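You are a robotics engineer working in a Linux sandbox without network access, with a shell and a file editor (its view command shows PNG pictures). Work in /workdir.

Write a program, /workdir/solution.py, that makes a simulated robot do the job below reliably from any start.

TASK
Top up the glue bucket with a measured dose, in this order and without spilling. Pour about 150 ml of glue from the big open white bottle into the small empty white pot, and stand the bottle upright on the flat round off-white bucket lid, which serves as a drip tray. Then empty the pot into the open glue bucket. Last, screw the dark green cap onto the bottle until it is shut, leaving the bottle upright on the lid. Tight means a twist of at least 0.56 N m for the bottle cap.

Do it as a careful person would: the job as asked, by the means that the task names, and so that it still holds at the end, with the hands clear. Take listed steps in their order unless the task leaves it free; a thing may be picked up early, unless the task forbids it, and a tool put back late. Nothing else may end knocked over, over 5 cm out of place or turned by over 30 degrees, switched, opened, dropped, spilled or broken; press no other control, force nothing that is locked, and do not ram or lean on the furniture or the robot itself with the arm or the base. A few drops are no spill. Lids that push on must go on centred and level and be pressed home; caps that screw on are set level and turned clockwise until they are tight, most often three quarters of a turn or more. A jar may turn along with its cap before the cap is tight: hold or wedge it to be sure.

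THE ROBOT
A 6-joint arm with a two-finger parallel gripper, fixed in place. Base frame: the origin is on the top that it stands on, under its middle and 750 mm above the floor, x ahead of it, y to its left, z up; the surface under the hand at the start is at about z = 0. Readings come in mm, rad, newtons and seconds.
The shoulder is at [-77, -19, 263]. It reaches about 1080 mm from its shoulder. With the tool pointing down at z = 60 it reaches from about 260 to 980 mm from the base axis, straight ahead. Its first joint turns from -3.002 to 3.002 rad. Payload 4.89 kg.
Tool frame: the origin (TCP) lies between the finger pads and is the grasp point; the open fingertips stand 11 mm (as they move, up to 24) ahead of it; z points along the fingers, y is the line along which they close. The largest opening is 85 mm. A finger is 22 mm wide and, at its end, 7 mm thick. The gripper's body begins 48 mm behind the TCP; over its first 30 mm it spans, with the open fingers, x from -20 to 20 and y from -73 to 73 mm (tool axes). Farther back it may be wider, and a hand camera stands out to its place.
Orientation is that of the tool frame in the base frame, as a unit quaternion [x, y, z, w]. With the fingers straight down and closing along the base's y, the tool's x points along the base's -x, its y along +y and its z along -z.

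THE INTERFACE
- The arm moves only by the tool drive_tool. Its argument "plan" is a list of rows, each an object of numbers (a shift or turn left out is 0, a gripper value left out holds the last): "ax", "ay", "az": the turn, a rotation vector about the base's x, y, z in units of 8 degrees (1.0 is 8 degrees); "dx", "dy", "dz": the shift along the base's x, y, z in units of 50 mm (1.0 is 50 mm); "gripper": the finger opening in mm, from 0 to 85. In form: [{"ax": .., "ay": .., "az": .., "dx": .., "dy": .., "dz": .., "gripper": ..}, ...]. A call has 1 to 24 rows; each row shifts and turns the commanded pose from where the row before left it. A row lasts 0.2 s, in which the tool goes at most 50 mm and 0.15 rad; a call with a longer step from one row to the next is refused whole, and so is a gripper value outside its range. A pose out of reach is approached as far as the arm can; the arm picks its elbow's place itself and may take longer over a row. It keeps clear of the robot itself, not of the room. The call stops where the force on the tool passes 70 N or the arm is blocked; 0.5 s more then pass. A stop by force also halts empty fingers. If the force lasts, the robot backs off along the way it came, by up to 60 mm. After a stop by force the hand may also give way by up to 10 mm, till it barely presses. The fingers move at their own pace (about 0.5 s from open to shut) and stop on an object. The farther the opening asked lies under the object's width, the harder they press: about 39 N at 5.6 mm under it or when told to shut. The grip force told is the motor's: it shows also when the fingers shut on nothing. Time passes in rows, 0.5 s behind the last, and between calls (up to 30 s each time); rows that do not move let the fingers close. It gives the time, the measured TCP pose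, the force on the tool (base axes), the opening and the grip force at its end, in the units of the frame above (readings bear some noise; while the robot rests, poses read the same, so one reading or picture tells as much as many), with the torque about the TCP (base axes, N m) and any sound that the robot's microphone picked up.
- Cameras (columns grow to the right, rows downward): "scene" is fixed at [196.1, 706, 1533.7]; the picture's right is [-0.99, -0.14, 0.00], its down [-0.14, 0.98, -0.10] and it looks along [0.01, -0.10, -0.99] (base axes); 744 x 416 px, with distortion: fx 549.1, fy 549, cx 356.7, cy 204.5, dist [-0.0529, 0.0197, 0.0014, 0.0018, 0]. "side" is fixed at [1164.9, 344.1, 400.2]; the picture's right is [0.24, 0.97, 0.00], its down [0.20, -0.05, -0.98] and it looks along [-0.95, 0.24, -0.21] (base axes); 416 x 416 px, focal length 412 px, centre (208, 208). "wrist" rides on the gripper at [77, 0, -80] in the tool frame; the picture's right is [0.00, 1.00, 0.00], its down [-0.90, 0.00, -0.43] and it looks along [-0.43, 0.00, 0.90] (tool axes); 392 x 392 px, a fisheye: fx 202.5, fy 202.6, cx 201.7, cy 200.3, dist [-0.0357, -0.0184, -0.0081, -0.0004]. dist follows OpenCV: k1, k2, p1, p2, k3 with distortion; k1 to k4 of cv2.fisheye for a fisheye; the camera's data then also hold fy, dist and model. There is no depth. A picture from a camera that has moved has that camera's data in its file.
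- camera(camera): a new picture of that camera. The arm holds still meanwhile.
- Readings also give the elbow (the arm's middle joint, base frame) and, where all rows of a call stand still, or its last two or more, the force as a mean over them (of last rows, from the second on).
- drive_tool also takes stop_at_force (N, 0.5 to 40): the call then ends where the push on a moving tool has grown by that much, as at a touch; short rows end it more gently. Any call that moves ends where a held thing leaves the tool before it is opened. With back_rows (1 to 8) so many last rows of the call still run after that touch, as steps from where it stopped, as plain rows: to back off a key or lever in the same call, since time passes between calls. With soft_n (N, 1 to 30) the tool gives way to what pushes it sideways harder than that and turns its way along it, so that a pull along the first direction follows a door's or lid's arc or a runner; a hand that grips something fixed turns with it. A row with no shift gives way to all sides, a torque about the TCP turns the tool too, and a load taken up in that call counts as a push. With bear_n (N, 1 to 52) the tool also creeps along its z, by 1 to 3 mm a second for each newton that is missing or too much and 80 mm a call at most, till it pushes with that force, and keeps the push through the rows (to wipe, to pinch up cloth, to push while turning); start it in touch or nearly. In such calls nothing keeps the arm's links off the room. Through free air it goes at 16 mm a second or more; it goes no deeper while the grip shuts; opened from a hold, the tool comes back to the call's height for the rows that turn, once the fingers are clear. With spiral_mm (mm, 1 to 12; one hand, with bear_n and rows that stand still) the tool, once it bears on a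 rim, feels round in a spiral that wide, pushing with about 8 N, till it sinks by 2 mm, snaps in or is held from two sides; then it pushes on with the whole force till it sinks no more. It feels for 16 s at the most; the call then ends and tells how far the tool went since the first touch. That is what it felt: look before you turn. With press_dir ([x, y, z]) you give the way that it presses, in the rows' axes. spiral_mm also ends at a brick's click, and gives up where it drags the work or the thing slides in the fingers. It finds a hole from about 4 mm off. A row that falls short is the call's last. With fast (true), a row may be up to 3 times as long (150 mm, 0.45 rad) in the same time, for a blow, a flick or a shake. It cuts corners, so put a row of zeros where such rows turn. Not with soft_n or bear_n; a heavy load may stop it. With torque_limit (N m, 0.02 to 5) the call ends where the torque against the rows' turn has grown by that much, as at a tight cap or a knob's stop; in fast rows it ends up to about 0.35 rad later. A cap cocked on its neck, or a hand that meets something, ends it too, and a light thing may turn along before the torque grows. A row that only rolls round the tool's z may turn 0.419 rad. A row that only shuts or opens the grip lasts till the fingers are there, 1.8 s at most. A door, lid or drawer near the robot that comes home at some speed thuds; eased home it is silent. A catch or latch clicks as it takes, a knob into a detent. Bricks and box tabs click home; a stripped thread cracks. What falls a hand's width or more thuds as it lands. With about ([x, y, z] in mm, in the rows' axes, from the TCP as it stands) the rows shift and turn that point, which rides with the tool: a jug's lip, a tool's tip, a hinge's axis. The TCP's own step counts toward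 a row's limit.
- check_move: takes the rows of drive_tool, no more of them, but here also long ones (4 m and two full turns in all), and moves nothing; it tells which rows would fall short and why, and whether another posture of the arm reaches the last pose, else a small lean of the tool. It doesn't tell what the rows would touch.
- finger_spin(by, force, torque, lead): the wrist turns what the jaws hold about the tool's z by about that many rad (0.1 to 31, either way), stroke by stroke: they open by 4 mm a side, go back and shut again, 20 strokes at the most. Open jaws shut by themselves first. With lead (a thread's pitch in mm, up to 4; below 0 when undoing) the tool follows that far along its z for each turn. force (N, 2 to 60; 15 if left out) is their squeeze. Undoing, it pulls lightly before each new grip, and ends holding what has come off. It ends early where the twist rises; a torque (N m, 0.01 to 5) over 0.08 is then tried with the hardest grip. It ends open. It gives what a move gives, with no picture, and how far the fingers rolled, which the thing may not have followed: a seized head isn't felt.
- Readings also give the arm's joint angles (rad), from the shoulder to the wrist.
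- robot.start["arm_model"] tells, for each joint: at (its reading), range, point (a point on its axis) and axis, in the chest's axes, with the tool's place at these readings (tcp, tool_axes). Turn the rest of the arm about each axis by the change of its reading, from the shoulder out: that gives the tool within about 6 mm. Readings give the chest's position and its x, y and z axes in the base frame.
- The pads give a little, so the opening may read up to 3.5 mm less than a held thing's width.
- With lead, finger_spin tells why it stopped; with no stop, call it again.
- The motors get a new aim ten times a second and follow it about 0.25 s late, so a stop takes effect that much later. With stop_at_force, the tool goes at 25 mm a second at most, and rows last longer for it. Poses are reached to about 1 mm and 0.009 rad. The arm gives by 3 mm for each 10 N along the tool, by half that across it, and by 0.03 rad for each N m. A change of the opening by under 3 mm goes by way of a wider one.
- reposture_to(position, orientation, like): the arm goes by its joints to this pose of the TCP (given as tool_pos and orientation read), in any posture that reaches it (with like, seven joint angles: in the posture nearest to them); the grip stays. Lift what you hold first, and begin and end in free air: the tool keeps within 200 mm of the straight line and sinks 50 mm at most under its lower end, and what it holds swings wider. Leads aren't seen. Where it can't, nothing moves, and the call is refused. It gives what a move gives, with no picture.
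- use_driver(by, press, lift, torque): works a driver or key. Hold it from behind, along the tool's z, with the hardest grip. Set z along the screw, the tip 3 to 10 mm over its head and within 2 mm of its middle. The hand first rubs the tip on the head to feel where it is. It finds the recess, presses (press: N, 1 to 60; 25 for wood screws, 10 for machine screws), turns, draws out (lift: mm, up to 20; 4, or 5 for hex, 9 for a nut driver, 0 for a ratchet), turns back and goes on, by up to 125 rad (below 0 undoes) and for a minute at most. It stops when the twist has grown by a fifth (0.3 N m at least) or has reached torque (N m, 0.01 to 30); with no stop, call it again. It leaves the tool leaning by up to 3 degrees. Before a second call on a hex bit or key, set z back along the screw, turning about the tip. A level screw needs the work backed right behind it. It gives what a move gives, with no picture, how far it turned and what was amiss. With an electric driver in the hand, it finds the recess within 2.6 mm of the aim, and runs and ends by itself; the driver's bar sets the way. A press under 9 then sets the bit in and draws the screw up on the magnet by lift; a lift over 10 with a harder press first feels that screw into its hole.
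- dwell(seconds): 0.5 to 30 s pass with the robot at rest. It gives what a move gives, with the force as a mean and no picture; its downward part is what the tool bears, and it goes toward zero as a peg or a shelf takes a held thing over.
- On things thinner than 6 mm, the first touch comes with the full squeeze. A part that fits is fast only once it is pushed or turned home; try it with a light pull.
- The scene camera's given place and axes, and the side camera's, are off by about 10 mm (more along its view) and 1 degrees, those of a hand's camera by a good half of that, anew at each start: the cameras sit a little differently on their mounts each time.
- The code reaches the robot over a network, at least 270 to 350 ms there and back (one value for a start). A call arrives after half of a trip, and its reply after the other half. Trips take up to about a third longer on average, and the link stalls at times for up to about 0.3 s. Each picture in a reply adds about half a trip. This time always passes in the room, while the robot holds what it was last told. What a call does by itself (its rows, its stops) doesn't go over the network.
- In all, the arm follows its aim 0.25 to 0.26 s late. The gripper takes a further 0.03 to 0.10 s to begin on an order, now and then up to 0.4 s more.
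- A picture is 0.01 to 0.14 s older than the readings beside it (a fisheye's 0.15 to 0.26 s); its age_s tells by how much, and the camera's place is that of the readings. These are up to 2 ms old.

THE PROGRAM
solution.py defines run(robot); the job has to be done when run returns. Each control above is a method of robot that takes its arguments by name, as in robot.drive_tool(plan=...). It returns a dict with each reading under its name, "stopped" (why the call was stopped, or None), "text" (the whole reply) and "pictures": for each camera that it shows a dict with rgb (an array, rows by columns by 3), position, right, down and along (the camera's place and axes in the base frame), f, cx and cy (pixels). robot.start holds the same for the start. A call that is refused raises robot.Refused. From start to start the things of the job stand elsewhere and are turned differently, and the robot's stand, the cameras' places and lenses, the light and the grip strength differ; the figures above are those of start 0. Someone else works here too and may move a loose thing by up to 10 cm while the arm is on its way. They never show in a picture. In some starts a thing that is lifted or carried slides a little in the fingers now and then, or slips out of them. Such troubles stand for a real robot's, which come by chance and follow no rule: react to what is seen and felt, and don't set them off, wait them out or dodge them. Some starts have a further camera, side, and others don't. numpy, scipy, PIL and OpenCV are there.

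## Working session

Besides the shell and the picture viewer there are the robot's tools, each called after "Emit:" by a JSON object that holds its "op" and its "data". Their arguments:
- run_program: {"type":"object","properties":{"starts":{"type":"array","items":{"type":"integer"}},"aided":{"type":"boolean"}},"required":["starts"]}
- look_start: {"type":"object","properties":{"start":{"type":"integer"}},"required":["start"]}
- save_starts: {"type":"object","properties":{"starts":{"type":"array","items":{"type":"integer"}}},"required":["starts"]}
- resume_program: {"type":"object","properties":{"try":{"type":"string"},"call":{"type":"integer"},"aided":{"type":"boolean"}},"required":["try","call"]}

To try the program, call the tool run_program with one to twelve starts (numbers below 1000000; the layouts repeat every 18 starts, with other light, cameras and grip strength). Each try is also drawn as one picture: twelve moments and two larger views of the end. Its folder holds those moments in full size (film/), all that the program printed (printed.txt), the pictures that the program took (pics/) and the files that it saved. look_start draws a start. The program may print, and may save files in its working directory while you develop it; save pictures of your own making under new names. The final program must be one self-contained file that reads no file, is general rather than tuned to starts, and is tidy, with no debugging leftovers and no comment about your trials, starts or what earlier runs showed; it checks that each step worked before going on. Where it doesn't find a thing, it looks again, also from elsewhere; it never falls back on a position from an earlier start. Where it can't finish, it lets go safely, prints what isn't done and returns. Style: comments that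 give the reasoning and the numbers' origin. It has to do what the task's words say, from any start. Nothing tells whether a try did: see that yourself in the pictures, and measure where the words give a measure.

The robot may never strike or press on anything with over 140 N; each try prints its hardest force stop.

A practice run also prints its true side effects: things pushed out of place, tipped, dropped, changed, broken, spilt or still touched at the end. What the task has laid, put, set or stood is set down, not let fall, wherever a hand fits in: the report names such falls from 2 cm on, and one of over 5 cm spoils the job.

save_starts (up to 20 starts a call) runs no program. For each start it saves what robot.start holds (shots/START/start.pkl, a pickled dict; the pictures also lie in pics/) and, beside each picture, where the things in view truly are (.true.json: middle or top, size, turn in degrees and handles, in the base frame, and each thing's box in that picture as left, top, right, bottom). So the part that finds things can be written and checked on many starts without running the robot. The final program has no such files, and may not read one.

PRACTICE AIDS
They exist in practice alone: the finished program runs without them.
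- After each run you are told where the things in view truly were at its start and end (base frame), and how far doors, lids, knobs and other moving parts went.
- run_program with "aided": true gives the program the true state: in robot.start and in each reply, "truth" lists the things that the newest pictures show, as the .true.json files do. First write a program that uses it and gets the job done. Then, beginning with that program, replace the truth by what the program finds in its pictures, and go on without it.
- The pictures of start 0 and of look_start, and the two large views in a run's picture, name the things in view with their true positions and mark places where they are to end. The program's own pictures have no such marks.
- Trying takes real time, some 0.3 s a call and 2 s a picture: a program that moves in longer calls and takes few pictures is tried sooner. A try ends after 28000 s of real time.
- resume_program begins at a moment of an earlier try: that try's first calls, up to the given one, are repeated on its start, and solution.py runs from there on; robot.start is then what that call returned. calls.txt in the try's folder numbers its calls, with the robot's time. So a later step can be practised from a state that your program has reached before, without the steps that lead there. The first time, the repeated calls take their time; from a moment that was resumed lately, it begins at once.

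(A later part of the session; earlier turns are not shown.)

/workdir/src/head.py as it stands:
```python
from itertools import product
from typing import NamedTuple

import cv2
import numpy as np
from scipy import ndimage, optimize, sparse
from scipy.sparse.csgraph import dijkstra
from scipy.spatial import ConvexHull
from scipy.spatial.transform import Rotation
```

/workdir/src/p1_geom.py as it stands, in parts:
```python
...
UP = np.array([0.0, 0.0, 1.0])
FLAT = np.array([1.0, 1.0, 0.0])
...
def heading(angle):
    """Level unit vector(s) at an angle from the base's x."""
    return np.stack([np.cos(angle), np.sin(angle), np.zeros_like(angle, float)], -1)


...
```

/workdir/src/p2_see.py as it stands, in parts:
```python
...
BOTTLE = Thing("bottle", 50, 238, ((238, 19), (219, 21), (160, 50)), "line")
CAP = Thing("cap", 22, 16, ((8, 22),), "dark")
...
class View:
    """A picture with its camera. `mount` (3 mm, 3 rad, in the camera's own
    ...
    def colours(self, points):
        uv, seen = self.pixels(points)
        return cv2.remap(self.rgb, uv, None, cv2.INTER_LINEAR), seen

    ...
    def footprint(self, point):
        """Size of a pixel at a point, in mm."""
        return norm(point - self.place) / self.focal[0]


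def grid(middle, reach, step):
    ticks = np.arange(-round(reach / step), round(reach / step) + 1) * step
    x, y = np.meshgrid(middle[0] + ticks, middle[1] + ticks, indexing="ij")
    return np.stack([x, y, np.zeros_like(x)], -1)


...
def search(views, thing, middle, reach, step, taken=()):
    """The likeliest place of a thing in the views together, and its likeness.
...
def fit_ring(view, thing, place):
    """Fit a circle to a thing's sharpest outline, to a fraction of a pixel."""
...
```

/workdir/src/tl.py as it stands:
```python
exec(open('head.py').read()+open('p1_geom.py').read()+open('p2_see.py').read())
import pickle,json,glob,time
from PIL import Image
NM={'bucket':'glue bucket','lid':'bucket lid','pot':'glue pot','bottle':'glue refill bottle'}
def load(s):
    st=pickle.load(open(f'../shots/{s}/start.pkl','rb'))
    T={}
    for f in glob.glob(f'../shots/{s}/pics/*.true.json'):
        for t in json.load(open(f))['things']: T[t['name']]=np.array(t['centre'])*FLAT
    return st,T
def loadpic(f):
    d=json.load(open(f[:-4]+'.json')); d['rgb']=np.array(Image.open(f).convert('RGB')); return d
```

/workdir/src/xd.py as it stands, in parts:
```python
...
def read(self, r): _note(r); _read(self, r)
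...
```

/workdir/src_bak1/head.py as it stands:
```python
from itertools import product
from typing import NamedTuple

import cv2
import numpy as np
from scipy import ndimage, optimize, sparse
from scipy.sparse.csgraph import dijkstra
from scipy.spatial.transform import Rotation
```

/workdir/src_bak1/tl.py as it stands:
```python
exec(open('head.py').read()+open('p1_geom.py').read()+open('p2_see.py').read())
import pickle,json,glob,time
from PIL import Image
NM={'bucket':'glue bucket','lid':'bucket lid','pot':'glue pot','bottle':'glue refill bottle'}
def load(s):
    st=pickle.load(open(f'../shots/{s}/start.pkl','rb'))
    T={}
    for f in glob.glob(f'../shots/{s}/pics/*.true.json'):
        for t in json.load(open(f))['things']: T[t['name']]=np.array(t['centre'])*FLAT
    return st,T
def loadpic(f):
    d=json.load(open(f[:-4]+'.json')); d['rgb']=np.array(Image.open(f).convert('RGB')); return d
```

```bash
cd /workdir; ls runs/036_start2/pics | tail -60 | tr '\n' ' '; echo; ls runs/036_start5/pics | tail -60 | tr '\n' ' '; echo; grep -n "spot" runs/036_start5/printed.txt | tail -30; cat dev/mont.py; cat src/t11.py
```

```text
202_wrist.json 202_wrist.png 213_wrist.json 213_wrist.png 214_wrist.json 214_wrist.png 215_scene.json 215_scene.png 222_wrist.json 222_wrist.png 223_scene.json 223_scene.png 224_wrist.json 224_wrist.png 227_wrist.json 227_wrist.png 236_wrist.json 236_wrist.png 237_wrist.json 237_wrist.png 238_scene.json 238_scene.png 245_wrist.json 245_wrist.png 246_scene.json 246_scene.png 247_wrist.json 247_wrist.png 250_wrist.json 250_wrist.png 258_wrist.json 258_wrist.png 259_scene.json 259_scene.png 263_wrist.json 263_wrist.png 264_scene.json 264_scene.png 265_wrist.json 265_wrist.png 268_wrist.json 268_wrist.png 269_scene.json 269_scene.png 272_wrist.json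 272_wrist.png 273_scene.json 273_scene.png 275_wrist.json 275_wrist.png 276_scene.json 276_scene.png 277_wrist.json 277_wrist.png 278_scene.json 278_scene.png 279_wrist.json 279_wrist.png 280_scene.json 280_scene.png 
175_wrist.json 175_wrist.png 176_scene.json 176_scene.png 178_wrist.json 178_wrist.png 179_scene.json 179_scene.png 180_wrist.json 180_wrist.png 183_wrist.json 183_wrist.png 186_wrist.json 186_wrist.png 187_wrist.json 187_wrist.png 188_scene.json 188_scene.png 190_wrist.json 190_wrist.png 191_scene.json 191_scene.png 192_wrist.json 192_wrist.png 195_wrist.json 195_wrist.png 198_wrist.json 198_wrist.png 199_wrist.json 199_wrist.png 200_scene.json 200_scene.png 202_wrist.json 202_wrist.png 203_scene.json 203_scene.png 204_wrist.json 204_wrist.png 207_wrist.json 207_wrist.png 210_wrist.json 210_wrist.png 211_wrist.json 211_wrist.png 212_scene.json 212_scene.png 214_wrist.json 214_wrist.png 215_scene.json 215_scene.png 216_wrist.json 216_wrist.png 219_wrist.json 219_wrist.png 222_wrist.json 222_wrist.png 223_wrist.json 223_wrist.png 224_scene.json 224_scene.png 
156:#      spot cap fish [  1.5 829.8   0. ] d [-0.3 -0.8] sh 0.86 r 21.9 ok T[0.0, 830.0, 8.0] y180.0 t0
161:#      spot lid fish [222.1 853.3   0. ] d [ 5.2 -1. ] sh 0.31 r 104.2 no T[215.0, 853.0, 4.0] y-95.0 t0
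162:#      spot lid scene [216.9 853.8   0. ] d [-0.  -0.5] sh 0.82 r 101.6 ok T[215.0, 853.0, 4.0] y-95.0 t0
163:#      spot bucket scene [269.5 322.1   0. ] d [0.1 0.5] sh 0.92 r 93.3 ok T[269.0, 323.0, 95.0] y-172.0 t0
164:#      spot bottle scene [213.  841.4   9. ] d [-0.6  0.4] sh 1.00 r 18.9 ok T[212.0, 841.0, 128.0] y145.0 t0
165:#      spot cap fish [  1.7 830.5   0. ] d [0.2 0.7] sh 0.64 r 22.0 ok T[0.0, 830.0, 8.0] y180.0 t0
168:#      spot cap fish [ -1.4 825.5   0. ] d [-3.1 -5.1] sh 0.33 r 22.5 no T[0.0, 830.0, 8.0] y180.0 t0
172:#      spot cap fish [  1.5 829.8   0. ] d [-0.2 -0.8] sh 0.87 r 22.0 ok T[0.0, 830.0, 8.0] y180.0 t0
177:#      spot lid scene [216.9 853.9   0. ] d [ 0.  -0.4] sh 0.79 r 101.5 ok T[215.0, 853.0, 4.0] y-95.0 t0
178:#      spot bucket scene [269.5 322.1   0. ] d [0.  0.4] sh 0.96 r 93.3 ok T[269.0, 323.0, 95.0] y-172.0 t0
179:#      spot bottle scene [213.  841.4   9. ] d [-0.6  0.4] sh 1.00 r 18.9 ok T[212.0, 841.0, 128.0] y145.0 t0
180:#      spot pot scene [ 35.4 605.7   0. ] d [-33.7  98.4] sh 0.33 r 53.7 no T[70.0, 509.0, 48.0] y154.0 t4
181:#      spot cap fish [  1.8 830.8   0. ] d [0.3 1. ] sh 0.80 r 22.1 ok T[0.0, 830.0, 8.0] y180.0 t0
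184:#      spot cap fish [ -2.5 823.8   0. ] d [-4.3 -6.9] sh 0.42 r 21.1 no T[0.0, 830.0, 8.0] y180.0 t0
188:#      spot cap fish [  1.4 830.    0. ] d [-0.4 -0.8] sh 0.83 r 22.0 ok T[0.0, 830.0, 8.0] y180.0 t0
193:#      spot lid scene [216.9 853.8   0. ] d [ 0.  -0.4] sh 0.79 r 101.5 ok T[215.0, 853.0, 4.0] y-95.0 t0
194:#      spot bucket scene [269.5 322.1   0. ] d [0.  0.4] sh 0.93 r 93.3 ok T[269.0, 323.0, 95.0] y-172.0 t0
195:#      spot bottle scene [213.  841.4   9. ] d [-0.6  0.4] sh 1.00 r 19.0 ok T[212.0, 841.0, 128.0] y145.0 t0
196:#      spot pot scene [ 35.9 605.6   0. ] d [-33.2  98.3] sh 0.34 r 53.8 no T[70.0, 509.0, 48.0] y154.0 t4
197:#      spot cap fish [  1.6 830.8   0. ] d [0.2 0.9] sh 0.83 r 22.1 ok T[0.0, 830.0, 8.0] y180.0 t0
200:#      spot cap fish [ -1.2 824.8   0. ] d [-2.8 -6.1] sh 0.38 r 22.1 no T[0.0, 830.0, 8.0] y180.0 t0
204:#      spot cap fish [  1.6 829.7   0. ] d [-0.1 -1.1] sh 0.88 r 22.0 ok T[0.0, 830.0, 8.0] y180.0 t0
209:#      spot lid fish [221.6 852.6   0. ] d [ 4.7 -1.7] sh 0.31 r 104.3 no T[215.0, 853.0, 4.0] y-95.0 t0
210:#      spot lid scene [217.  853.9   0. ] d [ 0.  -0.4] sh 0.81 r 101.5 ok T[215.0, 853.0, 4.0] y-95.0 t0
211:#      spot bucket scene [269.5 322.1   0. ] d [0.  0.4] sh 0.98 r 93.4 ok T[269.0, 323.0, 95.0] y-172.0 t0
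212:#      spot bottle scene [213.  841.4   9. ] d [-0.6  0.4] sh 1.00 r 18.9 ok T[212.0, 841.0, 128.0] y145.0 t0
213:#      spot pot scene [ 33.4 604.5   0. ] d [-35.7  97.2] sh 0.38 r 53.0 no T[70.0, 509.0, 48.0] y154.0 t4
214:#      spot cap fish [  1.8 830.5   0. ] d [0.2 0.8] sh 0.86 r 22.1 ok T[0.0, 830.0, 8.0] y180.0 t0
217:#      spot cap fish [ -1.3 825.7   0. ] d [-3.  -4.8] sh 0.39 r 22.8 no T[0.0, 830.0, 8.0] y180.0 t0
221:#      spot cap fish [  1.6 829.9   0. ] d [-0.2 -0.6] sh 0.88 r 22.0 ok T[0.0, 830.0, 8.0] y180.0 t0
import sys
from PIL import Image
out=sys.argv[1]; sc=float(sys.argv[2]); cols=int(sys.argv[3])
ims=[Image.open(f).convert('RGB') for f in sys.argv[4:]]
ims=[i.resize((int(i.width*sc),int(i.height*sc)),Image.BICUBIC) for i in ims]
w=max(i.width for i in ims);h=max(i.height for i in ims)
M=Image.new('RGB',(w*cols,h*((len(ims)+cols-1)//cols)))
for k,i in enumerate(ims): M.paste(i,((k%cols)*w,(k//cols)*h))
M.save(out)
exec(open('tl.py').read())
import sys
# cap fit against the truth printed in the run
for run,cap in (('035_start0',None),('035_start1',None),('035_start5',None)):
    txt=open(f'../runs/{run}/printed.txt').read()
    import re
    m=re.search(r"'le cap', \[([-\d.]+), ([-\d.]+), 8.0",txt); c=np.array([float(m[1]),float(m[2]),0])
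    for f in sorted(glob.glob(f'../runs/{run}/pics/*_wrist.png')):
        v=View(loadpic(f))
        if norm(v.place-c)<420:
            p,s=search([v],CAP,c,20,2.5); fit=fit_ring(v,CAP,p)
            if s>0.3: print(run,f[-13:],'d %.0f'%norm(v.place-c),(fit.place-c).round(1),'s %.2f sh %.2f r %.1f'%(s,fit.share,fit.radius), (v.place-c).round())
```

```bash
cd /workdir; grep -n -E "spot|Trouble|Looking" runs/036_start2/printed.txt | cut -c1-200 | tail -70
```

```text
85:#      spot pot scene [ 60.4 533.    0. ] d [-0.5  0.8] sh 1.00 r 53.6 ok T[63.0, 532.0, 48.0] y35.0 t4
91:#      spot pot fish [ 58.6 534.    0. ] d [-2.2  1.8] sh 0.77 r 52.8 ok T[63.0, 532.0, 48.0] y35.0 t4
100:#      spot pot fish [ 58.7 533.9   0. ] d [ 0.  -0.1] sh 0.80 r 53.0 ok T[63.0, 532.0, 48.0] y35.0 t4
111:#      spot lid scene [280.3 618.7   0. ] d [-0.1 -0.8] sh 1.00 r 101.3 ok T[280.0, 620.0, 5.0] y-180.0 t0
113:#      spot lid scene [280.2 618.7   0. ] d [-0.2 -0.7] sh 0.80 r 101.3 ok T[280.0, 620.0, 5.0] y-180.0 t0
118:#      spot bottle fish [279.4 618.3   9. ] d [-2.2 -0.9] sh 0.99 r 18.3 ok T[279.0, 619.0, 128.0] y-174.0 t0
119:#      spot lid fish [279.1 618.4   0. ] d [-1.2 -1. ] sh 0.79 r 102.8 ok T[280.0, 620.0, 4.0] y-180.0 t0
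120:#      spot lid scene [280.3 618.7   0. ] d [-0.1 -0.7] sh 1.00 r 101.3 ok T[280.0, 620.0, 4.0] y-180.0 t0
122:#      spot lid fish [283.2 619.1   0. ] d [ 2.9 -0.3] sh 0.82 r 102.4 ok T[280.0, 620.0, 4.0] y-180.0 t0
123:#      spot lid scene [280.3 618.7   0. ] d [-0.  -0.7] sh 1.00 r 101.3 ok T[280.0, 620.0, 4.0] y-180.0 t0
124:#      spot bucket scene [268.5 321.1   0. ] d [-0.1  0.6] sh 1.00 r 93.2 ok T[269.0, 323.0, 95.0] y-172.0 t0
125:#      spot bottle scene [279.7 618.6   9. ] d [0.3 0.4] sh 1.00 r 18.0 ok T[279.0, 619.0, 128.0] y-174.0 t0
126:#      spot cap scene [  0.6 828.3   0. ] d [-0.1  0. ] sh 0.84 r 22.8 ok T[0.0, 830.0, 8.0] y-180.0 t0
127:#      spot pot fish [ 61.9 529.4   0. ] d [ 3.3 -4.5] sh 0.51 r 55.2 ok T[63.0, 532.0, 48.0] y35.0 t4
130:#      spot pot fish [ 61.8 529.1   0. ] d [-0.1 -0.3] sh 0.58 r 54.7 ok T[63.0, 532.0, 48.0] y35.0 t4
138:#      spot bucket scene [268.5 321.1   0. ] d [-0.1  0.6] sh 1.00 r 93.2 ok T[269.0, 323.0, 95.0] y-172.0 t0
150:#      spot pot fish [ 68.3 518.2   0. ] d [  5.3 -12.1] sh 0.40 r 55.0 no T[69.0, 521.0, 49.0] y39.0 t4
151:Looking for the pot from elsewhere.
153:#      spot pot fish [ 66.6 520.    0. ] d [  3.6 -10.3] sh 0.96 r 54.2 ok T[69.0, 521.0, 49.0] y39.0 t4
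155:#      spot lid scene [280.3 618.7   0. ] d [-0.1 -0.7] sh 1.00 r 101.3 ok T[280.0, 620.0, 4.0] y-180.0 t0
156:#      spot bucket scene [268.5 321.1   0. ] d [-0.1  0.6] sh 1.00 r 93.2 ok T[269.0, 323.0, 95.0] y-172.0 t0
157:#      spot bottle scene [279.7 618.6   9. ] d [0.4 0.4] sh 1.00 r 18.0 ok T[279.0, 619.0, 128.0] y-174.0 t0
158:#      spot pot scene [-22.7 585.3   0. ] d [-89.2  65.3] sh 0.40 r 54.2 no T[69.0, 521.0, 49.0] y39.0 t4
159:#      spot cap fish [  0.9 829.1   0. ] d [0.1 0.8] sh 0.94 r 22.0 ok T[0.0, 830.0, 8.0] y-180.0 t0
162:#      spot cap fish [  1.3 828.9   0. ] d [ 0.4 -0.2] sh 0.87 r 22.1 ok T[0.0, 830.0, 8.0] y-180.0 t0
170:Trouble while trying to screw the cap on tight: stopped in row 11: the held thing left the tool; the commanded pose is now the measured one.
176:#      spot lid scene [280.3 618.7   0. ] d [-0.  -0.7] sh 1.00 r 101.3 ok T[280.0, 620.0, 4.0] y-180.0 t0
177:#      spot bucket scene [268.5 321.1   0. ] d [-0.2  0.6] sh 1.00 r 93.3 ok T[269.0, 323.0, 95.0] y-172.0 t0
178:#      spot bottle scene [279.7 618.6   9. ] d [0.3 0.4] sh 1.00 r 18.0 ok T[279.0, 619.0, 128.0] y-174.0 t0
179:#      spot pot scene [ 14.4 551.7   0. ] d [-52.1  31.7] sh 0.41 r 56.7 no T[69.0, 521.0, 49.0] y39.0 t4
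180:#      spot cap fish [-55.5 790.6   0. ] d [-90.9  95.1] sh 0.78 r 20.7 ok T[-55.0, 791.0, 8.0] y-68.0 t180
182:Trouble while trying to screw the cap on tight: the cap isn't where it was.
186:#      spot lid scene [280.3 618.7   0. ] d [-0.  -0.7] sh 1.00 r 101.3 ok T[280.0, 620.0, 4.0] y-180.0 t0
187:#      spot bucket scene [268.5 321.1   0. ] d [-0.1  0.6] sh 1.00 r 93.2 ok T[269.0, 323.0, 95.0] y-172.0 t0
188:#      spot bottle scene [279.7 618.6   9. ] d [0.3 0.4] sh 1.00 r 18.0 ok T[279.0, 619.0, 128.0] y-174.0 t0
189:#      spot pot scene [  0.2 639.    0. ] d [-66.4 119. ] sh 0.46 r 54.9 no T[69.0, 521.0, 49.0] y39.0 t4
190:#      spot cap fish [-55.4 790.1   0. ] d [ 0.1 -0.5] sh 0.88 r 21.0 ok T[-55.0, 791.0, 8.0] y-68.0 t180
193:#      spot cap fish [-54.7 790.    0. ] d [ 0.7 -0.1] sh 0.66 r 21.2 ok T[-55.0, 791.0, 8.0] y-68.0 t180
202:Trouble while trying to screw the cap on tight: the bottle isn't to be seen under the hand.
211:#      spot lid fish [284.6 618.8   0. ] d [ 4.3 -0.6] sh 0.40 r 104.3 no T[280.0, 620.0, 4.0] y-180.0 t0
212:#      spot lid scene [280.2 618.7   0. ] d [-0.1 -0.7] sh 0.93 r 101.4 ok T[280.0, 620.0, 4.0] y-180.0 t0
213:#      spot bucket scene [269.5 320.8   0. ] d [0.9 0.3] sh 0.67 r 92.4 ok T[269.0, 323.0, 95.0] y-172.0 t0
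214:#      spot bottle scene [279.7 618.6   9. ] d [0.4 0.4] sh 1.00 r 18.0 ok T[279.0, 619.0, 128.0] y-174.0 t0
215:#      spot pot fish [ 69.9 513.4   0. ] d [ 3.3 -6.6] sh 0.34 r 51.9 no T[69.0, 521.0, 49.0] y39.0 t4
216:#      spot pot scene [133.6 555.9   0. ] d [67.1 35.9] sh 0.63 r 51.5 no T[69.0, 521.0, 49.0] y39.0 t4
217:#      spot cap fish [157.1 623.7   0. ] d [ 0.3 -0.9] sh 0.80 r 21.1 ok T[157.0, 625.0, 8.0] y-66.0 t180
220:#      spot cap fish [157.9 623.7   0. ] d [ 0.7 -0.1] sh 0.54 r 21.4 ok T[157.0, 625.0, 8.0] y-66.0 t180
229:Trouble while trying to screw the cap on tight: the bottle isn't to be seen under the hand.
238:#      spot lid fish [283.7 618.7   0. ] d [ 3.3 -0.7] sh 0.36 r 103.5 no T[280.0, 620.0, 4.0] y-180.0 t0
239:#      spot lid scene [280.3 618.7   0. ] d [-0.1 -0.7] sh 0.93 r 101.3 ok T[280.0, 620.0, 4.0] y-180.0 t0
240:#      spot bucket scene [269.8 321.    0. ] d [1.1 0.5] sh 0.59 r 92.2 no T[269.0, 323.0, 95.0] y-172.0 t0
241:#      spot bottle scene [279.7 618.6   9. ] d [0.4 0.4] sh 1.00 r 18.0 ok T[279.0, 619.0, 128.0] y-174.0 t0
242:#      spot pot fish [ 63.1 513.    0. ] d [-3.4 -6.9] sh 0.39 r 57.7 no T[69.0, 521.0, 49.0] y39.0 t4
243:#      spot pot scene [137.1 555.2   0. ] d [70.6 35.2] sh 0.61 r 51.6 no T[69.0, 521.0, 49.0] y39.0 t4
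244:#      spot cap fish [156.9 622.5   0. ] d [-1.4 -1.5] sh 0.69 r 21.0 ok T[157.0, 624.0, 8.0] y-59.0 t180
247:#      spot cap fish [157.5 622.6   0. ] d [0.6 0.1] sh 0.64 r 21.1 ok T[157.0, 624.0, 8.0] y-59.0 t180
255:Trouble while trying to screw the cap on tight: stopped in row 10: the held thing left the tool; the commanded pose is now the measured one.
261:#      spot lid fish [283.5 619.2   0. ] d [ 3.2 -0.2] sh 0.37 r 103.3 no T[280.0, 620.0, 4.0] y-180.0 t0
262:#      spot lid scene [280.3 618.7   0. ] d [-0.1 -0.7] sh 0.91 r 101.3 ok T[280.0, 620.0, 4.0] y-180.0 t0
263:#      spot bucket scene [267.9 321.5   0. ] d [-0.7  1. ] sh 0.67 r 93.6 ok T[269.0, 323.0, 95.0] y-172.0 t0
264:#      spot bottle scene [279.7 618.6   9. ] d [0.4 0.4] sh 1.00 r 18.0 ok T[279.0, 619.0, 128.0] y-174.0 t0
265:#      spot pot scene [137.1 554.    0. ] d [70.6 34. ] sh 0.60 r 51.7 no T[69.0, 521.0, 49.0] y39.0 t4
267:Looking for the cap from elsewhere.
269:#      spot cap fish [243.2 500.4   0. ] d [  84.9 -122.1] sh 0.50 r 21.3 no T[197.0, 806.0, 8.0] y-59.0 t180
270:#      spot cap scene [187.4 608.2   0. ] d [ 29.1 -14.3] sh 0.49 r 21.2 no T[197.0, 806.0, 8.0] y-59.0 t180
272:#      spot cap fish [244.2 518.9   0. ] d [  85.9 -103.7] sh 0.36 r 20.4 no T[197.0, 806.0, 8.0] y-59.0 t180
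273:#      spot cap scene [193.3 552.4   0. ] d [ 35.  -70.2] sh 0.48 r 19.8 no T[197.0, 806.0, 8.0] y-59.0 t180
275:#      spot cap scene [197.4 803.9   0. ] d [ 39.1 181.4] sh 0.77 r 21.8 ok T[197.0, 806.0, 8.0] y-59.0 t180
276:Trouble while trying to screw the cap on tight: the cap isn't where it was.
279:Trouble while trying to screw the cap on tight: no way to take and carry the cap.
```

```bash
cd /workdir; python dev/mont.py /tmp/m.png 1.3 3 runs/036_start2/pics/213_wrist.png runs/036_start2/pics/177_wrist.png runs/036_start2/pics/202_wrist.png runs/036_start5/pics/180_wrist.png runs/036_start5/pics/183_wrist.png runs/036_start2/pics/227_wrist.png
```

```text
(no output)
```

View /tmp/m.png

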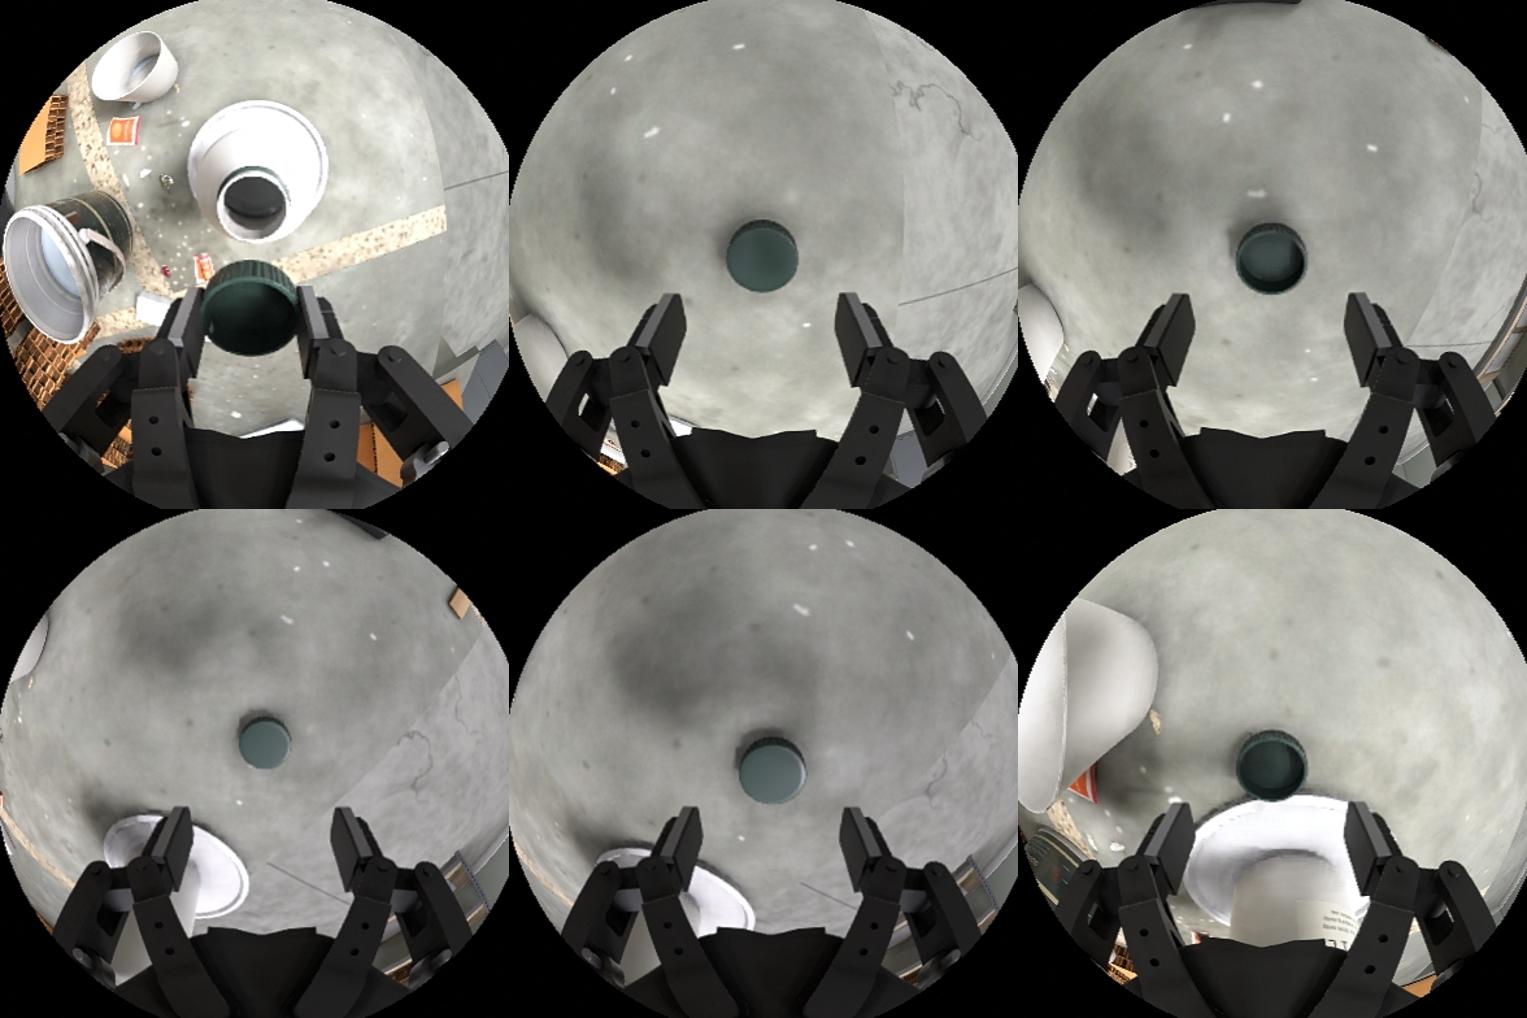

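```bash
cd /workdir/src; cat > t13.py <<'E'
exec(open('tl.py').read())
np.set_printoptions(precision=1,suppress=True)
cases=[('036_start2/pics/213',BOTTLE,(279.5,618.5,9)),('036_start2/pics/236',BOTTLE,(279.5,618.5,9)),('036_start5/pics/183',CAP,(1.5,830,0)),('036_start5/pics/180',CAP,(1.5,830,0)),('036_start5/pics/195',CAP,(1.5,830,0)),('036_start2/pics/227',CAP,(157,624,0))]
ims=[]
for f,t,c in cases:
    v=View(loadpic(f'../runs/{f}_wrist.png')); c=np.array(c,float)
    for step in (2.5,1.5,1.0):
        p,s=search([v],t,c,20,step); fit=fit_ring(v,t,p)
        print(f,step,'search',p-c,'%.2f'%s,'fit',fit.place-c,'r %.1f sh %.2f'%(fit.radius,fit.share),'fp %.2f'%v.footprint(c+t.rings[0][0]*UP))
    g=grid(c,45,0.25)+(c[2]+t.height)*UP
    im,_=v.colours(g); im=np.uint8(im).copy(); cv2.circle(im,(180,180),int(t.rings[0][1]*4),(255,0,0),1); ims.append(im)
Image.fromarray(np.vstack([np.hstack(ims[:3]),np.hstack(ims[3:])])).save('/tmp/m.png')
E
python t13.py
```

```text
036_start2/pics/213 2.5 search [-10.   -2.5   0. ] 0.54 fit [-9.1 -3.9  0. ] r 18.4 sh 0.98 fp 0.70
036_start2/pics/213 1.5 search [-10.5  -3.    0. ] 0.61 fit [-9.1 -3.9  0. ] r 18.4 sh 0.98 fp 0.70
036_start2/pics/213 1.0 search [-10.  -4.   0.] 0.59 fit [-9.1 -3.9  0. ] r 18.4 sh 0.98 fp 0.70
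036_start2/pics/236 2.5 search [-10.   -2.5   0. ] 0.56 fit [-9.  -3.8  0. ] r 18.4 sh 1.00 fp 0.69
036_start2/pics/236 1.5 search [-10.5  -3.    0. ] 0.60 fit [-9.  -3.8  0. ] r 18.4 sh 1.00 fp 0.69
036_start2/pics/236 1.0 search [-10.  -4.   0.] 0.59 fit [-9.  -3.8  0. ] r 18.4 sh 1.00 fp 0.69
036_start5/pics/183 2.5 search [-2.5 -5.   0. ] 0.70 fit [-1.2 -4.8  0. ] r 21.3 sh 0.34 fp 0.84
036_start5/pics/183 1.5 search [-3.  -4.5  0. ] 0.61 fit [-1.3 -4.8  0. ] r 21.3 sh 0.36 fp 0.84
036_start5/pics/183 1.0 search [-2. -4.  0.] 0.55 fit [-0.9 -4.5  0. ] r 21.3 sh 0.36 fp 0.84
036_start5/pics/180 2.5 search [-2.5 -5.   0. ] 0.75 fit [-1.2 -1.5  0. ] r 21.2 sh 0.76 fp 1.08
036_start5/pics/180 1.5 search [-1.5 -3.   0. ] 0.69 fit [-1.1 -1.5  0. ] r 21.2 sh 0.74 fp 1.08
036_start5/pics/180 1.0 search [-2. -3.  0.] 0.65 fit [-1.1 -1.5  0. ] r 21.2 sh 0.74 fp 1.08
036_start5/pics/195 2.5 search [-2.5 -5.   0. ] 0.71 fit [-1.2 -4.1  0. ] r 21.1 sh 0.38 fp 0.83
036_start5/pics/195 1.5 search [-3.  -4.5  0. ] 0.61 fit [-1.3 -4.1  0. ] r 21.1 sh 0.38 fp 0.83
036_start5/pics/195 1.0 search [-2. -3.  0.] 0.56 fit [-1.3 -1.4  0. ] r 21.0 sh 0.68 fp 0.83
036_start2/pics/227 2.5 search [-5. -5.  0.] 0.86 fit [-6.9 -5.5  0. ] r 21.6 sh 0.56 fp 0.84
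036_start2/pics/227 1.5 search [-3. -6.  0.] 0.83 fit [-4.5 -7.2  0. ] r 21.2 sh 0.27 fp 0.84
036_start2/pics/227 1.0 search [-3. -6.  0.] 0.82 fit [-4.5 -7.2  0. ] r 21.2 sh 0.27 fp 0.84
```

View /tmp/m.png

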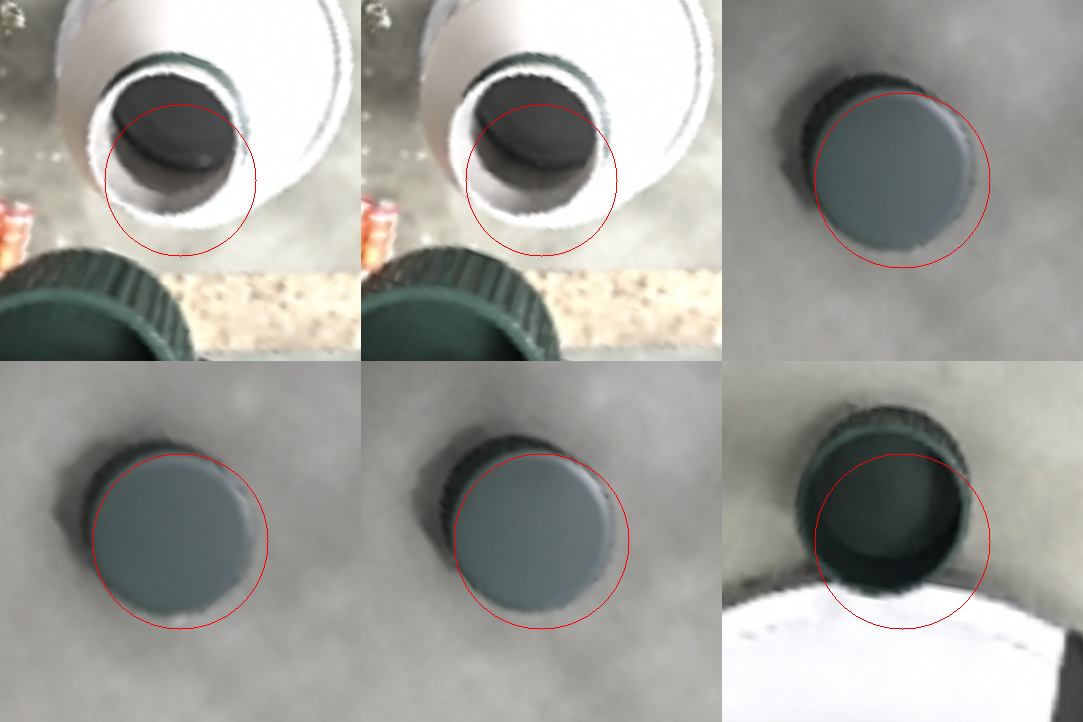

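```bash
cd /workdir/src; cat > t14.py <<'E'
exec(open('tl.py').read())
np.set_printoptions(precision=1,suppress=True)
for f in ('213','236'):
    v=View(loadpic(f'../runs/036_start2/pics/{f}_wrist.png')); c=np.array((279.5,618.5,9.))
    for r in (20,60,130):
        p,s=search([v],BOTTLE,c,r,2.5); fit=fit_ring(v,BOTTLE,p); print(f,r,p-c,s,fit)
E
python t14.py; cat ../runs/040_start2/printed.txt | cut -c1-110; cat ../runs/040_start20/printed.txt | cut -c1-110
```

```text
213 20 [-10.   -2.5   0. ] 0.5414594 Fit(place=array([270.4, 614.6,   9. ]), radius=np.float64(18.41908670783728), share=np.float64(0.9777777777777777))
213 60 [-10.   -2.5   0. ] 0.5414594 Fit(place=array([270.4, 614.6,   9. ]), radius=np.float64(18.41908670783728), share=np.float64(0.9777777777777777))
213 130 [-10.   -2.5   0. ] 0.5414594 Fit(place=array([270.4, 614.6,   9. ]), radius=np.float64(18.41908670783728), share=np.float64(0.9777777777777777))
236 20 [-10.   -2.5   0. ] 0.55676746 Fit(place=array([270.5, 614.7,   9. ]), radius=np.float64(18.43724883600756), share=np.float64(1.0))
236 60 [-10.   -2.5   0. ] 0.55676746 Fit(place=array([270.5, 614.7,   9. ]), radius=np.float64(18.43724883600756), share=np.float64(1.0))
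236 130 [-10.   -2.5   0. ] 0.55676746 Fit(place=array([270.5, 614.7,   9. ]), radius=np.float64(18.43724883600756), share=np.float64(1.0))
== grip 41.5 43.5 t 0
   low [ 0.  0. 16.] 0 43.5 None
   up [-38. -61. 285.] 180 41.0 ('stopped in row 9: th', array([-49.9, 560.1, 293.2]))
== grip 0 43.9 t 180
   low [-22. -27.  35.] 180 0.0 ('stopped in row 10: t', array([-50.8, 560.2,  42.9]))
== grip 41.5 43.3 t 180
   low [-1. -0. 16.] 178 43.3 None
   up [-0.  1. 15.] 178 43.3 None
   down [ 4.  1. 34.] 180 41.6 None
== grip 0 42.9 t 180
   low [ 0. -0. 16.] 179 42.9 None
   up [ 0. -0. 16.] 179 42.9 None
   down [ 0. -1. 16.] 179 42.9 None
   back [-13.  39.  36.] 180 0.2 ('stopped in row 9: th', array([-50.5, 721. ,  44. ]))
== grip 41.5 43.3 t 180
   low [ 0. -0. 16.] 179 43.3 None
   up [ 0.  0. 17.] 180 42.9 None
   down [ 0. -0. 16.] 180 42.9 None
   back [ 0.  0. 17.] 180 42.9 None
== grip 0 42.7 t 180
   low [ 66. -33.  36.] 180 0.0 ('stopped in row 10: t', array([-49.9, 580.6,  43.7]))
== grip 41.5 42.9 t 180
   low [ 0.  0. 16.] 179 42.9 None
   up [ 0.  0. 16.] 179 42.9 None
   down [ 0.  0. 15.] 179 42.9 None
   back [-40.  67.  35.] 180 41.4 ('stopped in row 9: th', array([-52.1, 684.6,  42.6]))
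== grip 0 43.6 t 180
   low [ 1.  0. 17.] 180 43.6 None
   up [ 0. -0. 16.] 180 43.6 None
   down [ 0. -0. 16.] 180 43.6 None
   back [ 1.  0. 16.] 180 43.6 None
== grip 41.5 43.8 t 180
   low [-0.  1. 35.] 180 43.0 None
== grip 0 42.8 t 180
   low [ 1. -0. 16.] 179 42.8 None
   up [ 0. -0. 17.] 179 42.8 None
   down [ 1.  0. 16.] 179 42.8 None
   back [ 0.  0. 16.] 179 42.8 None
== grip 41.5 42.2 t 180
   low [ 0. -1. 16.] 179 42.2 None
   up [ 1.  0. 16.] 179 42.2 None
   down [ 1.  0. 17.] 179 42.2 None
   back [ 0.  1. 16.] 179 42.2 None
== grip 0 42.3 t 180
   low [ 68. -30.  36.] 180 0.0 ('stopped in row 10: t', array([-50.7, 576.3,  43.1]))
== grip 41.5 42.8 t 180
   low [ 0.  0. 15.] 180 42.8 None
   up [-1.  0. 16.] 180 42.8 None
   down [-1. -0. 16.] 180 42.8 None
   back [-1. -0. 15.] 180 42.8 None
== grip 0 43.1 t 180
   low [ 1.  0. 16.] 179 43.1 None
   up [ 1. -0. 16.] 179 43.1 None
   down [ 0.  0. 16.] 179 43.1 None
   back [ 0.  0. 16.] 179 43.1 None
== grip 41.5 43.5 t 0
   low [-0.  0. 16.] 1 43.5 None
   up [-0. -0. 17.] 1 43.5 None
   down [-0.  0. 16.] 1 43.5 None
   back [-0.  0. 16.] 1 43.5 None
== grip 0 43.7 t 0
   low [-0.  0. 16.] 0 43.7 None
   up [ 0. -0. 16.] 0 43.7 None
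   down [ 1.  0. 15.] 0 43.7 None
   back [ 1. -0. 15.] 1 43.7 None
== grip 41.5 43.6 t 0
   low [ 36. -37.  33.] 0 41.7 ('stopped in row 7: th', array([-48.8, 639.6,  41.2]))
== grip 0 43.4 t 0
   low [ 1. -0. 15.] 0 43.4 None
   up [ 1. -0. 16.] 0 43.4 None
   down [ 1.  0. 15.] 0 43.4 None
   back [ 1.  0. 16.] 0 43.4 None
== grip 41.5 43.6 t 0
   low [ 0.  0. 15.] 1 43.6 None
   up [-0.  0. 16.] 1 43.2 None
   down [-1. -0. 15.] 1 43.2 None
   back [-1.  0. 21.] 1 43.2 None
== grip 0 43.4 t 0
   low [ 0.  0. 16.] 0 43.4 None
   up [-0.  0. 15.] 0 43.4 None
   down [-0.  0. 16.] 0 43.4 None
   back [ 1. -0. 15.] 0 43.4 None
== grip 41.5 43.0 t 0
   low [ 49. -19.  36.] 0 41.3 None
== grip 0 43.4 t 0
   low [ 2.  1. 24.] 0 43.4 None
   up [ 1. -0. 24.] 0 43.4 None
   down [ 1.  0. 24.] 0 43.4 None
   back [ 1.  0. 24.] 0 43.4 None
== grip 41.5 42.7 t 0
   low [-0.  0. 25.] 1 43.0 None
   up [ 0. -1. 25.] 1 43.0 None
   down [ 0. -0. 24.] 1 43.0 None
   back [ 0.  0. 25.] 1 43.0 None
== grip 0 42.9 t 0
   low [-0.  1. 16.] 0 42.9 None
   up [ 0. -0. 16.] 0 42.9 None
   down [-0. -0. 15.] 0 42.9 None
   back [-0.  0. 16.] 0 42.9 None
== grip 41.5 43.0 t 0
   low [ 1.  0. 15.] 1 43.0 None
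   up [ 2.  0. 17.] 1 43.0 None
   down [ 2.  0. 16.] 1 43.0 None
   back [ 1. -0. 15.] 0 43.0 None
== grip 0 43.2 t 0
   low [-0.  0. 15.] 2 43.2 None
   up [ 0.  0. 14.] 2 43.2 None
   down [-0.  0.  7.] 3 43.0 None
   back [ 0. -0. 11.] 0 43.0 None
Traceback (most recent call last):
  File "solution.py", line 1367, in run
    arm.touch(arm.aim.shifted(-24 * UP), 4, 3)
    ~~~~~~~~~^^^^^^^^^^^^^^^^^^^^^^^^^^^^^^^^^
  File "solution.py", line 554, in touch
    raise Trouble(stopped)
<run_path>.Trouble: stopped in row 1: the held thing left the tool; the commanded pose is now the measured one
```

```bash
cd /workdir/src; cat > t15.py <<'E'
exec(open('tl.py').read())
np.set_printoptions(precision=1,suppress=True,linewidth=200)
def multi(v,t,p):
    u=3*max(v.footprint(p+t.rings[0][0]*UP),0.015*t.radius)
    return max((fit_ring(v,t,p+o) for o in [0*UP,*(u*heading(np.arange(6)*np.pi/3))]),key=lambda f:f.share)
cases=[('036_start2/pics/213',BOTTLE,(279.5,618.5,9)),('036_start2/pics/236',BOTTLE,(279.5,618.5,9)),('036_start5/pics/183',CAP,(1.5,830,0)),('036_start5/pics/180',CAP,(1.5,830,0)),('036_start5/pics/195',CAP,(1.5,830,0)),('036_start2/pics/227',CAP,(157,624,0))]
rng=np.random.default_rng(0)
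for f,t,c in cases:
    v=View(loadpic(f'../runs/{f}_wrist.png')); c=np.array(c,float)
    print(f)
    for k in range(5):
        c2=c+rng.uniform(-2,2,3)*FLAT+rng.uniform(-3,3)*UP*0
        p,s=search([v],t,c2,130,2.5); fit=fit_ring(v,t,p); t0=time.time(); m=multi(v,t,p)
        print('   search',(p-c)[:2],'%.2f'%s,'fit',(fit.place-c)[:2],'r %.1f sh %.2f'%(fit.radius,fit.share),' multi',(m.place-c)[:2],'r %.1f sh %.2f'%(m.radius,m.share),'%.2f s'%(time.time()-t0))
E
python t15.py; sed -n 194,204p ../runs/036_start2/printed.txt | cut -c1-220; grep -n "spot bottle fish" ../runs/036_start2/printed.txt | cut -c1-200
```

```text
036_start2/pics/213
   search [-12.   -3.4] 0.54 fit [-9.1 -3.9] r 18.4 sh 0.97  multi [-9.1 -3.9] r 18.4 sh 0.98 0.05 s
   search [-11.2  -3.3] 0.55 fit [-9.1 -3.9] r 18.4 sh 0.98  multi [-9.1 -3.9] r 18.4 sh 0.98 0.05 s
   search [-9.8 -3.3] 0.56 fit [-9.1 -3.9] r 18.4 sh 0.98  multi [-9.1 -3.9] r 18.4 sh 0.98 0.04 s
   search [-11.1  -1.9] 0.56 fit [-9.1 -3.9] r 18.4 sh 0.98  multi [-9.1 -3.9] r 18.4 sh 0.98 0.05 s
   search [-11.   -2.3] 0.56 fit [-9.1 -3.9] r 18.4 sh 0.98  multi [-9.1 -3.9] r 18.4 sh 0.98 0.06 s
036_start2/pics/236
   search [-11.9  -4. ] 0.55 fit [-9.  -3.8] r 18.4 sh 1.00  multi [-9.  -3.8] r 18.4 sh 1.00 0.05 s
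   search [-9.5 -3. ] 0.55 fit [-9.  -3.9] r 18.4 sh 1.00  multi [-9.  -3.9] r 18.4 sh 1.00 0.04 s
   search [-11.8  -1.9] 0.55 fit [-9.  -3.9] r 18.4 sh 1.00  multi [-9.  -3.9] r 18.4 sh 1.00 0.05 s
   search [-11.5  -1.6] 0.55 fit [-9.  -3.9] r 18.4 sh 1.00  multi [-9.  -3.9] r 18.4 sh 1.00 0.06 s
   search [-10.1  -3.4] 0.56 fit [-9.  -3.8] r 18.4 sh 1.00  multi [-9.  -3.8] r 18.4 sh 1.00 0.04 s
036_start5/pics/183
   search [-2.2 -5.7] 0.70 fit [-1.2 -4.8] r 21.4 sh 0.36  multi [-1.4 -1.4] r 21.1 sh 0.73 0.09 s
   search [-2.9 -5.9] 0.72 fit [-1.4 -4.9] r 21.4 sh 0.34  multi [-3.3 -6.2] r 22.9 sh 0.39 0.09 s
   search [-4.2 -6.2] 0.70 fit [-4.3 -5.6] r 22.4 sh 0.32  multi [-1.1 -4.7] r 21.4 sh 0.37 0.06 s
   search [-3.5 -6.8] 0.71 fit [-4.2 -5.6] r 22.4 sh 0.34  multi [-1.  -4.6] r 21.3 sh 0.36 0.06 s
   search [-2.7 -6.3] 0.71 fit [-1.3 -4.9] r 21.4 sh 0.34  multi [-0.9 -4.6] r 21.5 sh 0.38 0.06 s
036_start5/pics/180
   search [-2.9 -6.2] 0.75 fit [-1.3 -2.6] r 21.0 sh 0.39  multi [-1.1 -1.5] r 21.2 sh 0.76 0.06 s
   search [-3.3 -4.3] 0.75 fit [-1.2 -1.5] r 21.3 sh 0.76  multi [-1.1 -1.5] r 21.3 sh 0.77 0.05 s
   search [-3.  -4.1] 0.75 fit [-1.2 -1.5] r 21.2 sh 0.76  multi [-1.2 -1.5] r 21.2 sh 0.76 0.05 s
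   search [-2.7 -5.7] 0.75 fit [-1.2 -1.5] r 21.2 sh 0.77  multi [-1.2 -1.5] r 21.2 sh 0.77 0.05 s
   search [-2.  -5.5] 0.75 fit [-1.1 -1.5] r 21.2 sh 0.78  multi [-1.1 -1.5] r 21.2 sh 0.78 0.06 s
036_start5/pics/195
   search [-4. -5.] 0.70 fit [-4.2 -5. ] r 22.2 sh 0.30  multi [-1.3 -1.3] r 21.0 sh 0.67 0.05 s
   search [-2.8 -6.6] 0.71 fit [-3.9 -5. ] r 22.3 sh 0.30  multi [-1.2 -4. ] r 21.1 sh 0.38 0.06 s
   search [-4.  -6.6] 0.71 fit [-4.2 -4.9] r 22.2 sh 0.30  multi [-1.3 -4.1] r 21.1 sh 0.38 0.06 s
   search [-4.4 -6. ] 0.70 fit [-4.2 -4.9] r 22.2 sh 0.31  multi [-1.3 -4.1] r 21.1 sh 0.38 0.06 s
   search [-3.9 -5.6] 0.71 fit [-4.2 -5. ] r 22.2 sh 0.31  multi [-1.3 -1.3] r 21.0 sh 0.68 0.06 s
036_start2/pics/227
   search [-5.1 -6.1] 0.87 fit [-6.9 -5.5] r 21.5 sh 0.58  multi [-7.  -5.7] r 21.5 sh 0.64 0.06 s
   search [-5.9 -4.8] 0.87 fit [-6.9 -5.5] r 21.6 sh 0.58  multi [-7.1 -5.7] r 21.5 sh 0.67 0.05 s
   search [-4.3 -6.6] 0.88 fit [-6.9 -5.6] r 21.5 sh 0.62  multi [-6.9 -5.8] r 21.5 sh 0.63 0.06 s
   search [-4.1 -6.9] 0.87 fit [-6.9 -5.8] r 21.5 sh 0.61  multi [-7.1 -5.7] r 21.4 sh 0.66 0.06 s
   search [-5.8 -6.7] 0.86 fit [-7.1 -5.7] r 21.5 sh 0.64  multi [-6.9 -5.7] r 21.6 sh 0.67 0.08 s
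# 341 go<settle<approach 1  p [-54.5 789.8  78.2] F [-0.4 -0.3 -0.4] T [-0.04  0.04 -0.03] w 70.7 q6 1.36 
# 342 go<settle<approach 1  p [-55.2 790.2  79. ] F [ 0.   1.2 -0.1] T [ 0.   -0.02  0.  ] w 70.7 q6 1.37 
# 345 touch<grasp<take 4 {'stop_at_force': 6} p [-54.8 790.5  23.1] F [-0.3 -0.3 -0.4] T [0.01 0.   0.02] w 70.7 q6 1.37 
# 346 go<settle<grasp 1  p [-54.8 790.4  23.1] F [-0.  -0.1 -0.3] T [ 0.01 -0.01  0.01] w 70.7 q6 1.37 
# 347 go<settle<grasp 1  p [-55.1 790.6  24.2] F [-0.3  0.9 -0.3] T [0.02 0.   0.  ] w 70.7 q6 1.36 
# 349 grip<grasp<take 1  p [-55.1 790.4  24.5] F [-0.1 -0.   0.6] T [ 0.    0.04 -0.02] w 43.0 q6 1.36 
# 357 carry<put_cap_on<close_bottle 33  p [313.1 606.1 303.9] F [ 0.5 -0.4 -1.3] T [ 0.02  0.01 -0.02] w 42.4 q6 1.31 
# 358 carry<glide<measure 1  p [312.8 606.3 303.8] F [-0.  -0.2 -0.1] T [ 0.02 -0.03  0.04] w 42.4 q6 1.31 
Trouble while trying to screw the cap on tight: the bottle isn't to be seen under the hand.
#    truth {'bottle': 'T[279.0, 619.0, 128.0] y-174.0 t0', 'pot': 'T[69.0, 521.0, 49.0] y39.0 t4', 'lid': 'T[280.0, 620.0, 4.0] y-180.0 t0', 'bucket': 'T[269.0, 323.0, 95.0] y-172.0 t0', 'cap': 'T[313.0, 606.0, 287.0] y-
#    truth {'bottle': 'T[279.0, 619.0, 128.0] y-174.0 t0', 'pot': 'T[69.0, 521.0, 49.0] y39.0 t4', 'lid': 'T[280.0, 620.0, 4.0] y-180.0 t0', 'bucket': 'T[269.0, 323.0, 95.0] y-172.0 t0', 'cap': 'T[313.0, 606.0, 287.0] y-
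39:#      spot bottle fish [136.7 878.8   0. ] d [-1.4 -0.5] sh 1.00 r 18.3 ok T[137.0, 880.0, 119.0] y99.0 t0
42:#      spot bottle fish [137.1 883.6   0. ] d [0.4 4.8] sh 0.38 r 19.0 no T[137.0, 880.0, 119.0] y99.0 t0
46:#      spot bottle fish [137.4 879.3   0. ] d [0.7 0.5] sh 0.99 r 18.6 ok T[137.0, 880.0, 119.0] y99.0 t0
56:#      spot bottle fish [136.8 878.9   0. ] d [-0.6 -0.4] sh 1.00 r 18.4 ok T[137.0, 880.0, 119.0] y99.0 t0
62:#      spot bottle fish [137.1 879.5   0. ] d [0.2 0.6] sh 1.00 r 18.6 ok T[137.0, 880.0, 119.0] y99.0 t0
72:#      spot bottle fish [136.9 878.9   0. ] d [-0.2 -0.6] sh 1.00 r 18.3 ok T[137.0, 880.0, 119.0] y99.0 t0
75:#      spot bottle fish [137.  879.1   0. ] d [0.1 0.2] sh 1.00 r 18.4 ok T[137.0, 880.0, 119.0] y99.0 t0
118:#      spot bottle fish [279.4 618.3   9. ] d [-2.2 -0.9] sh 0.99 r 18.3 ok T[279.0, 619.0, 128.0] y-174.0 t0
```

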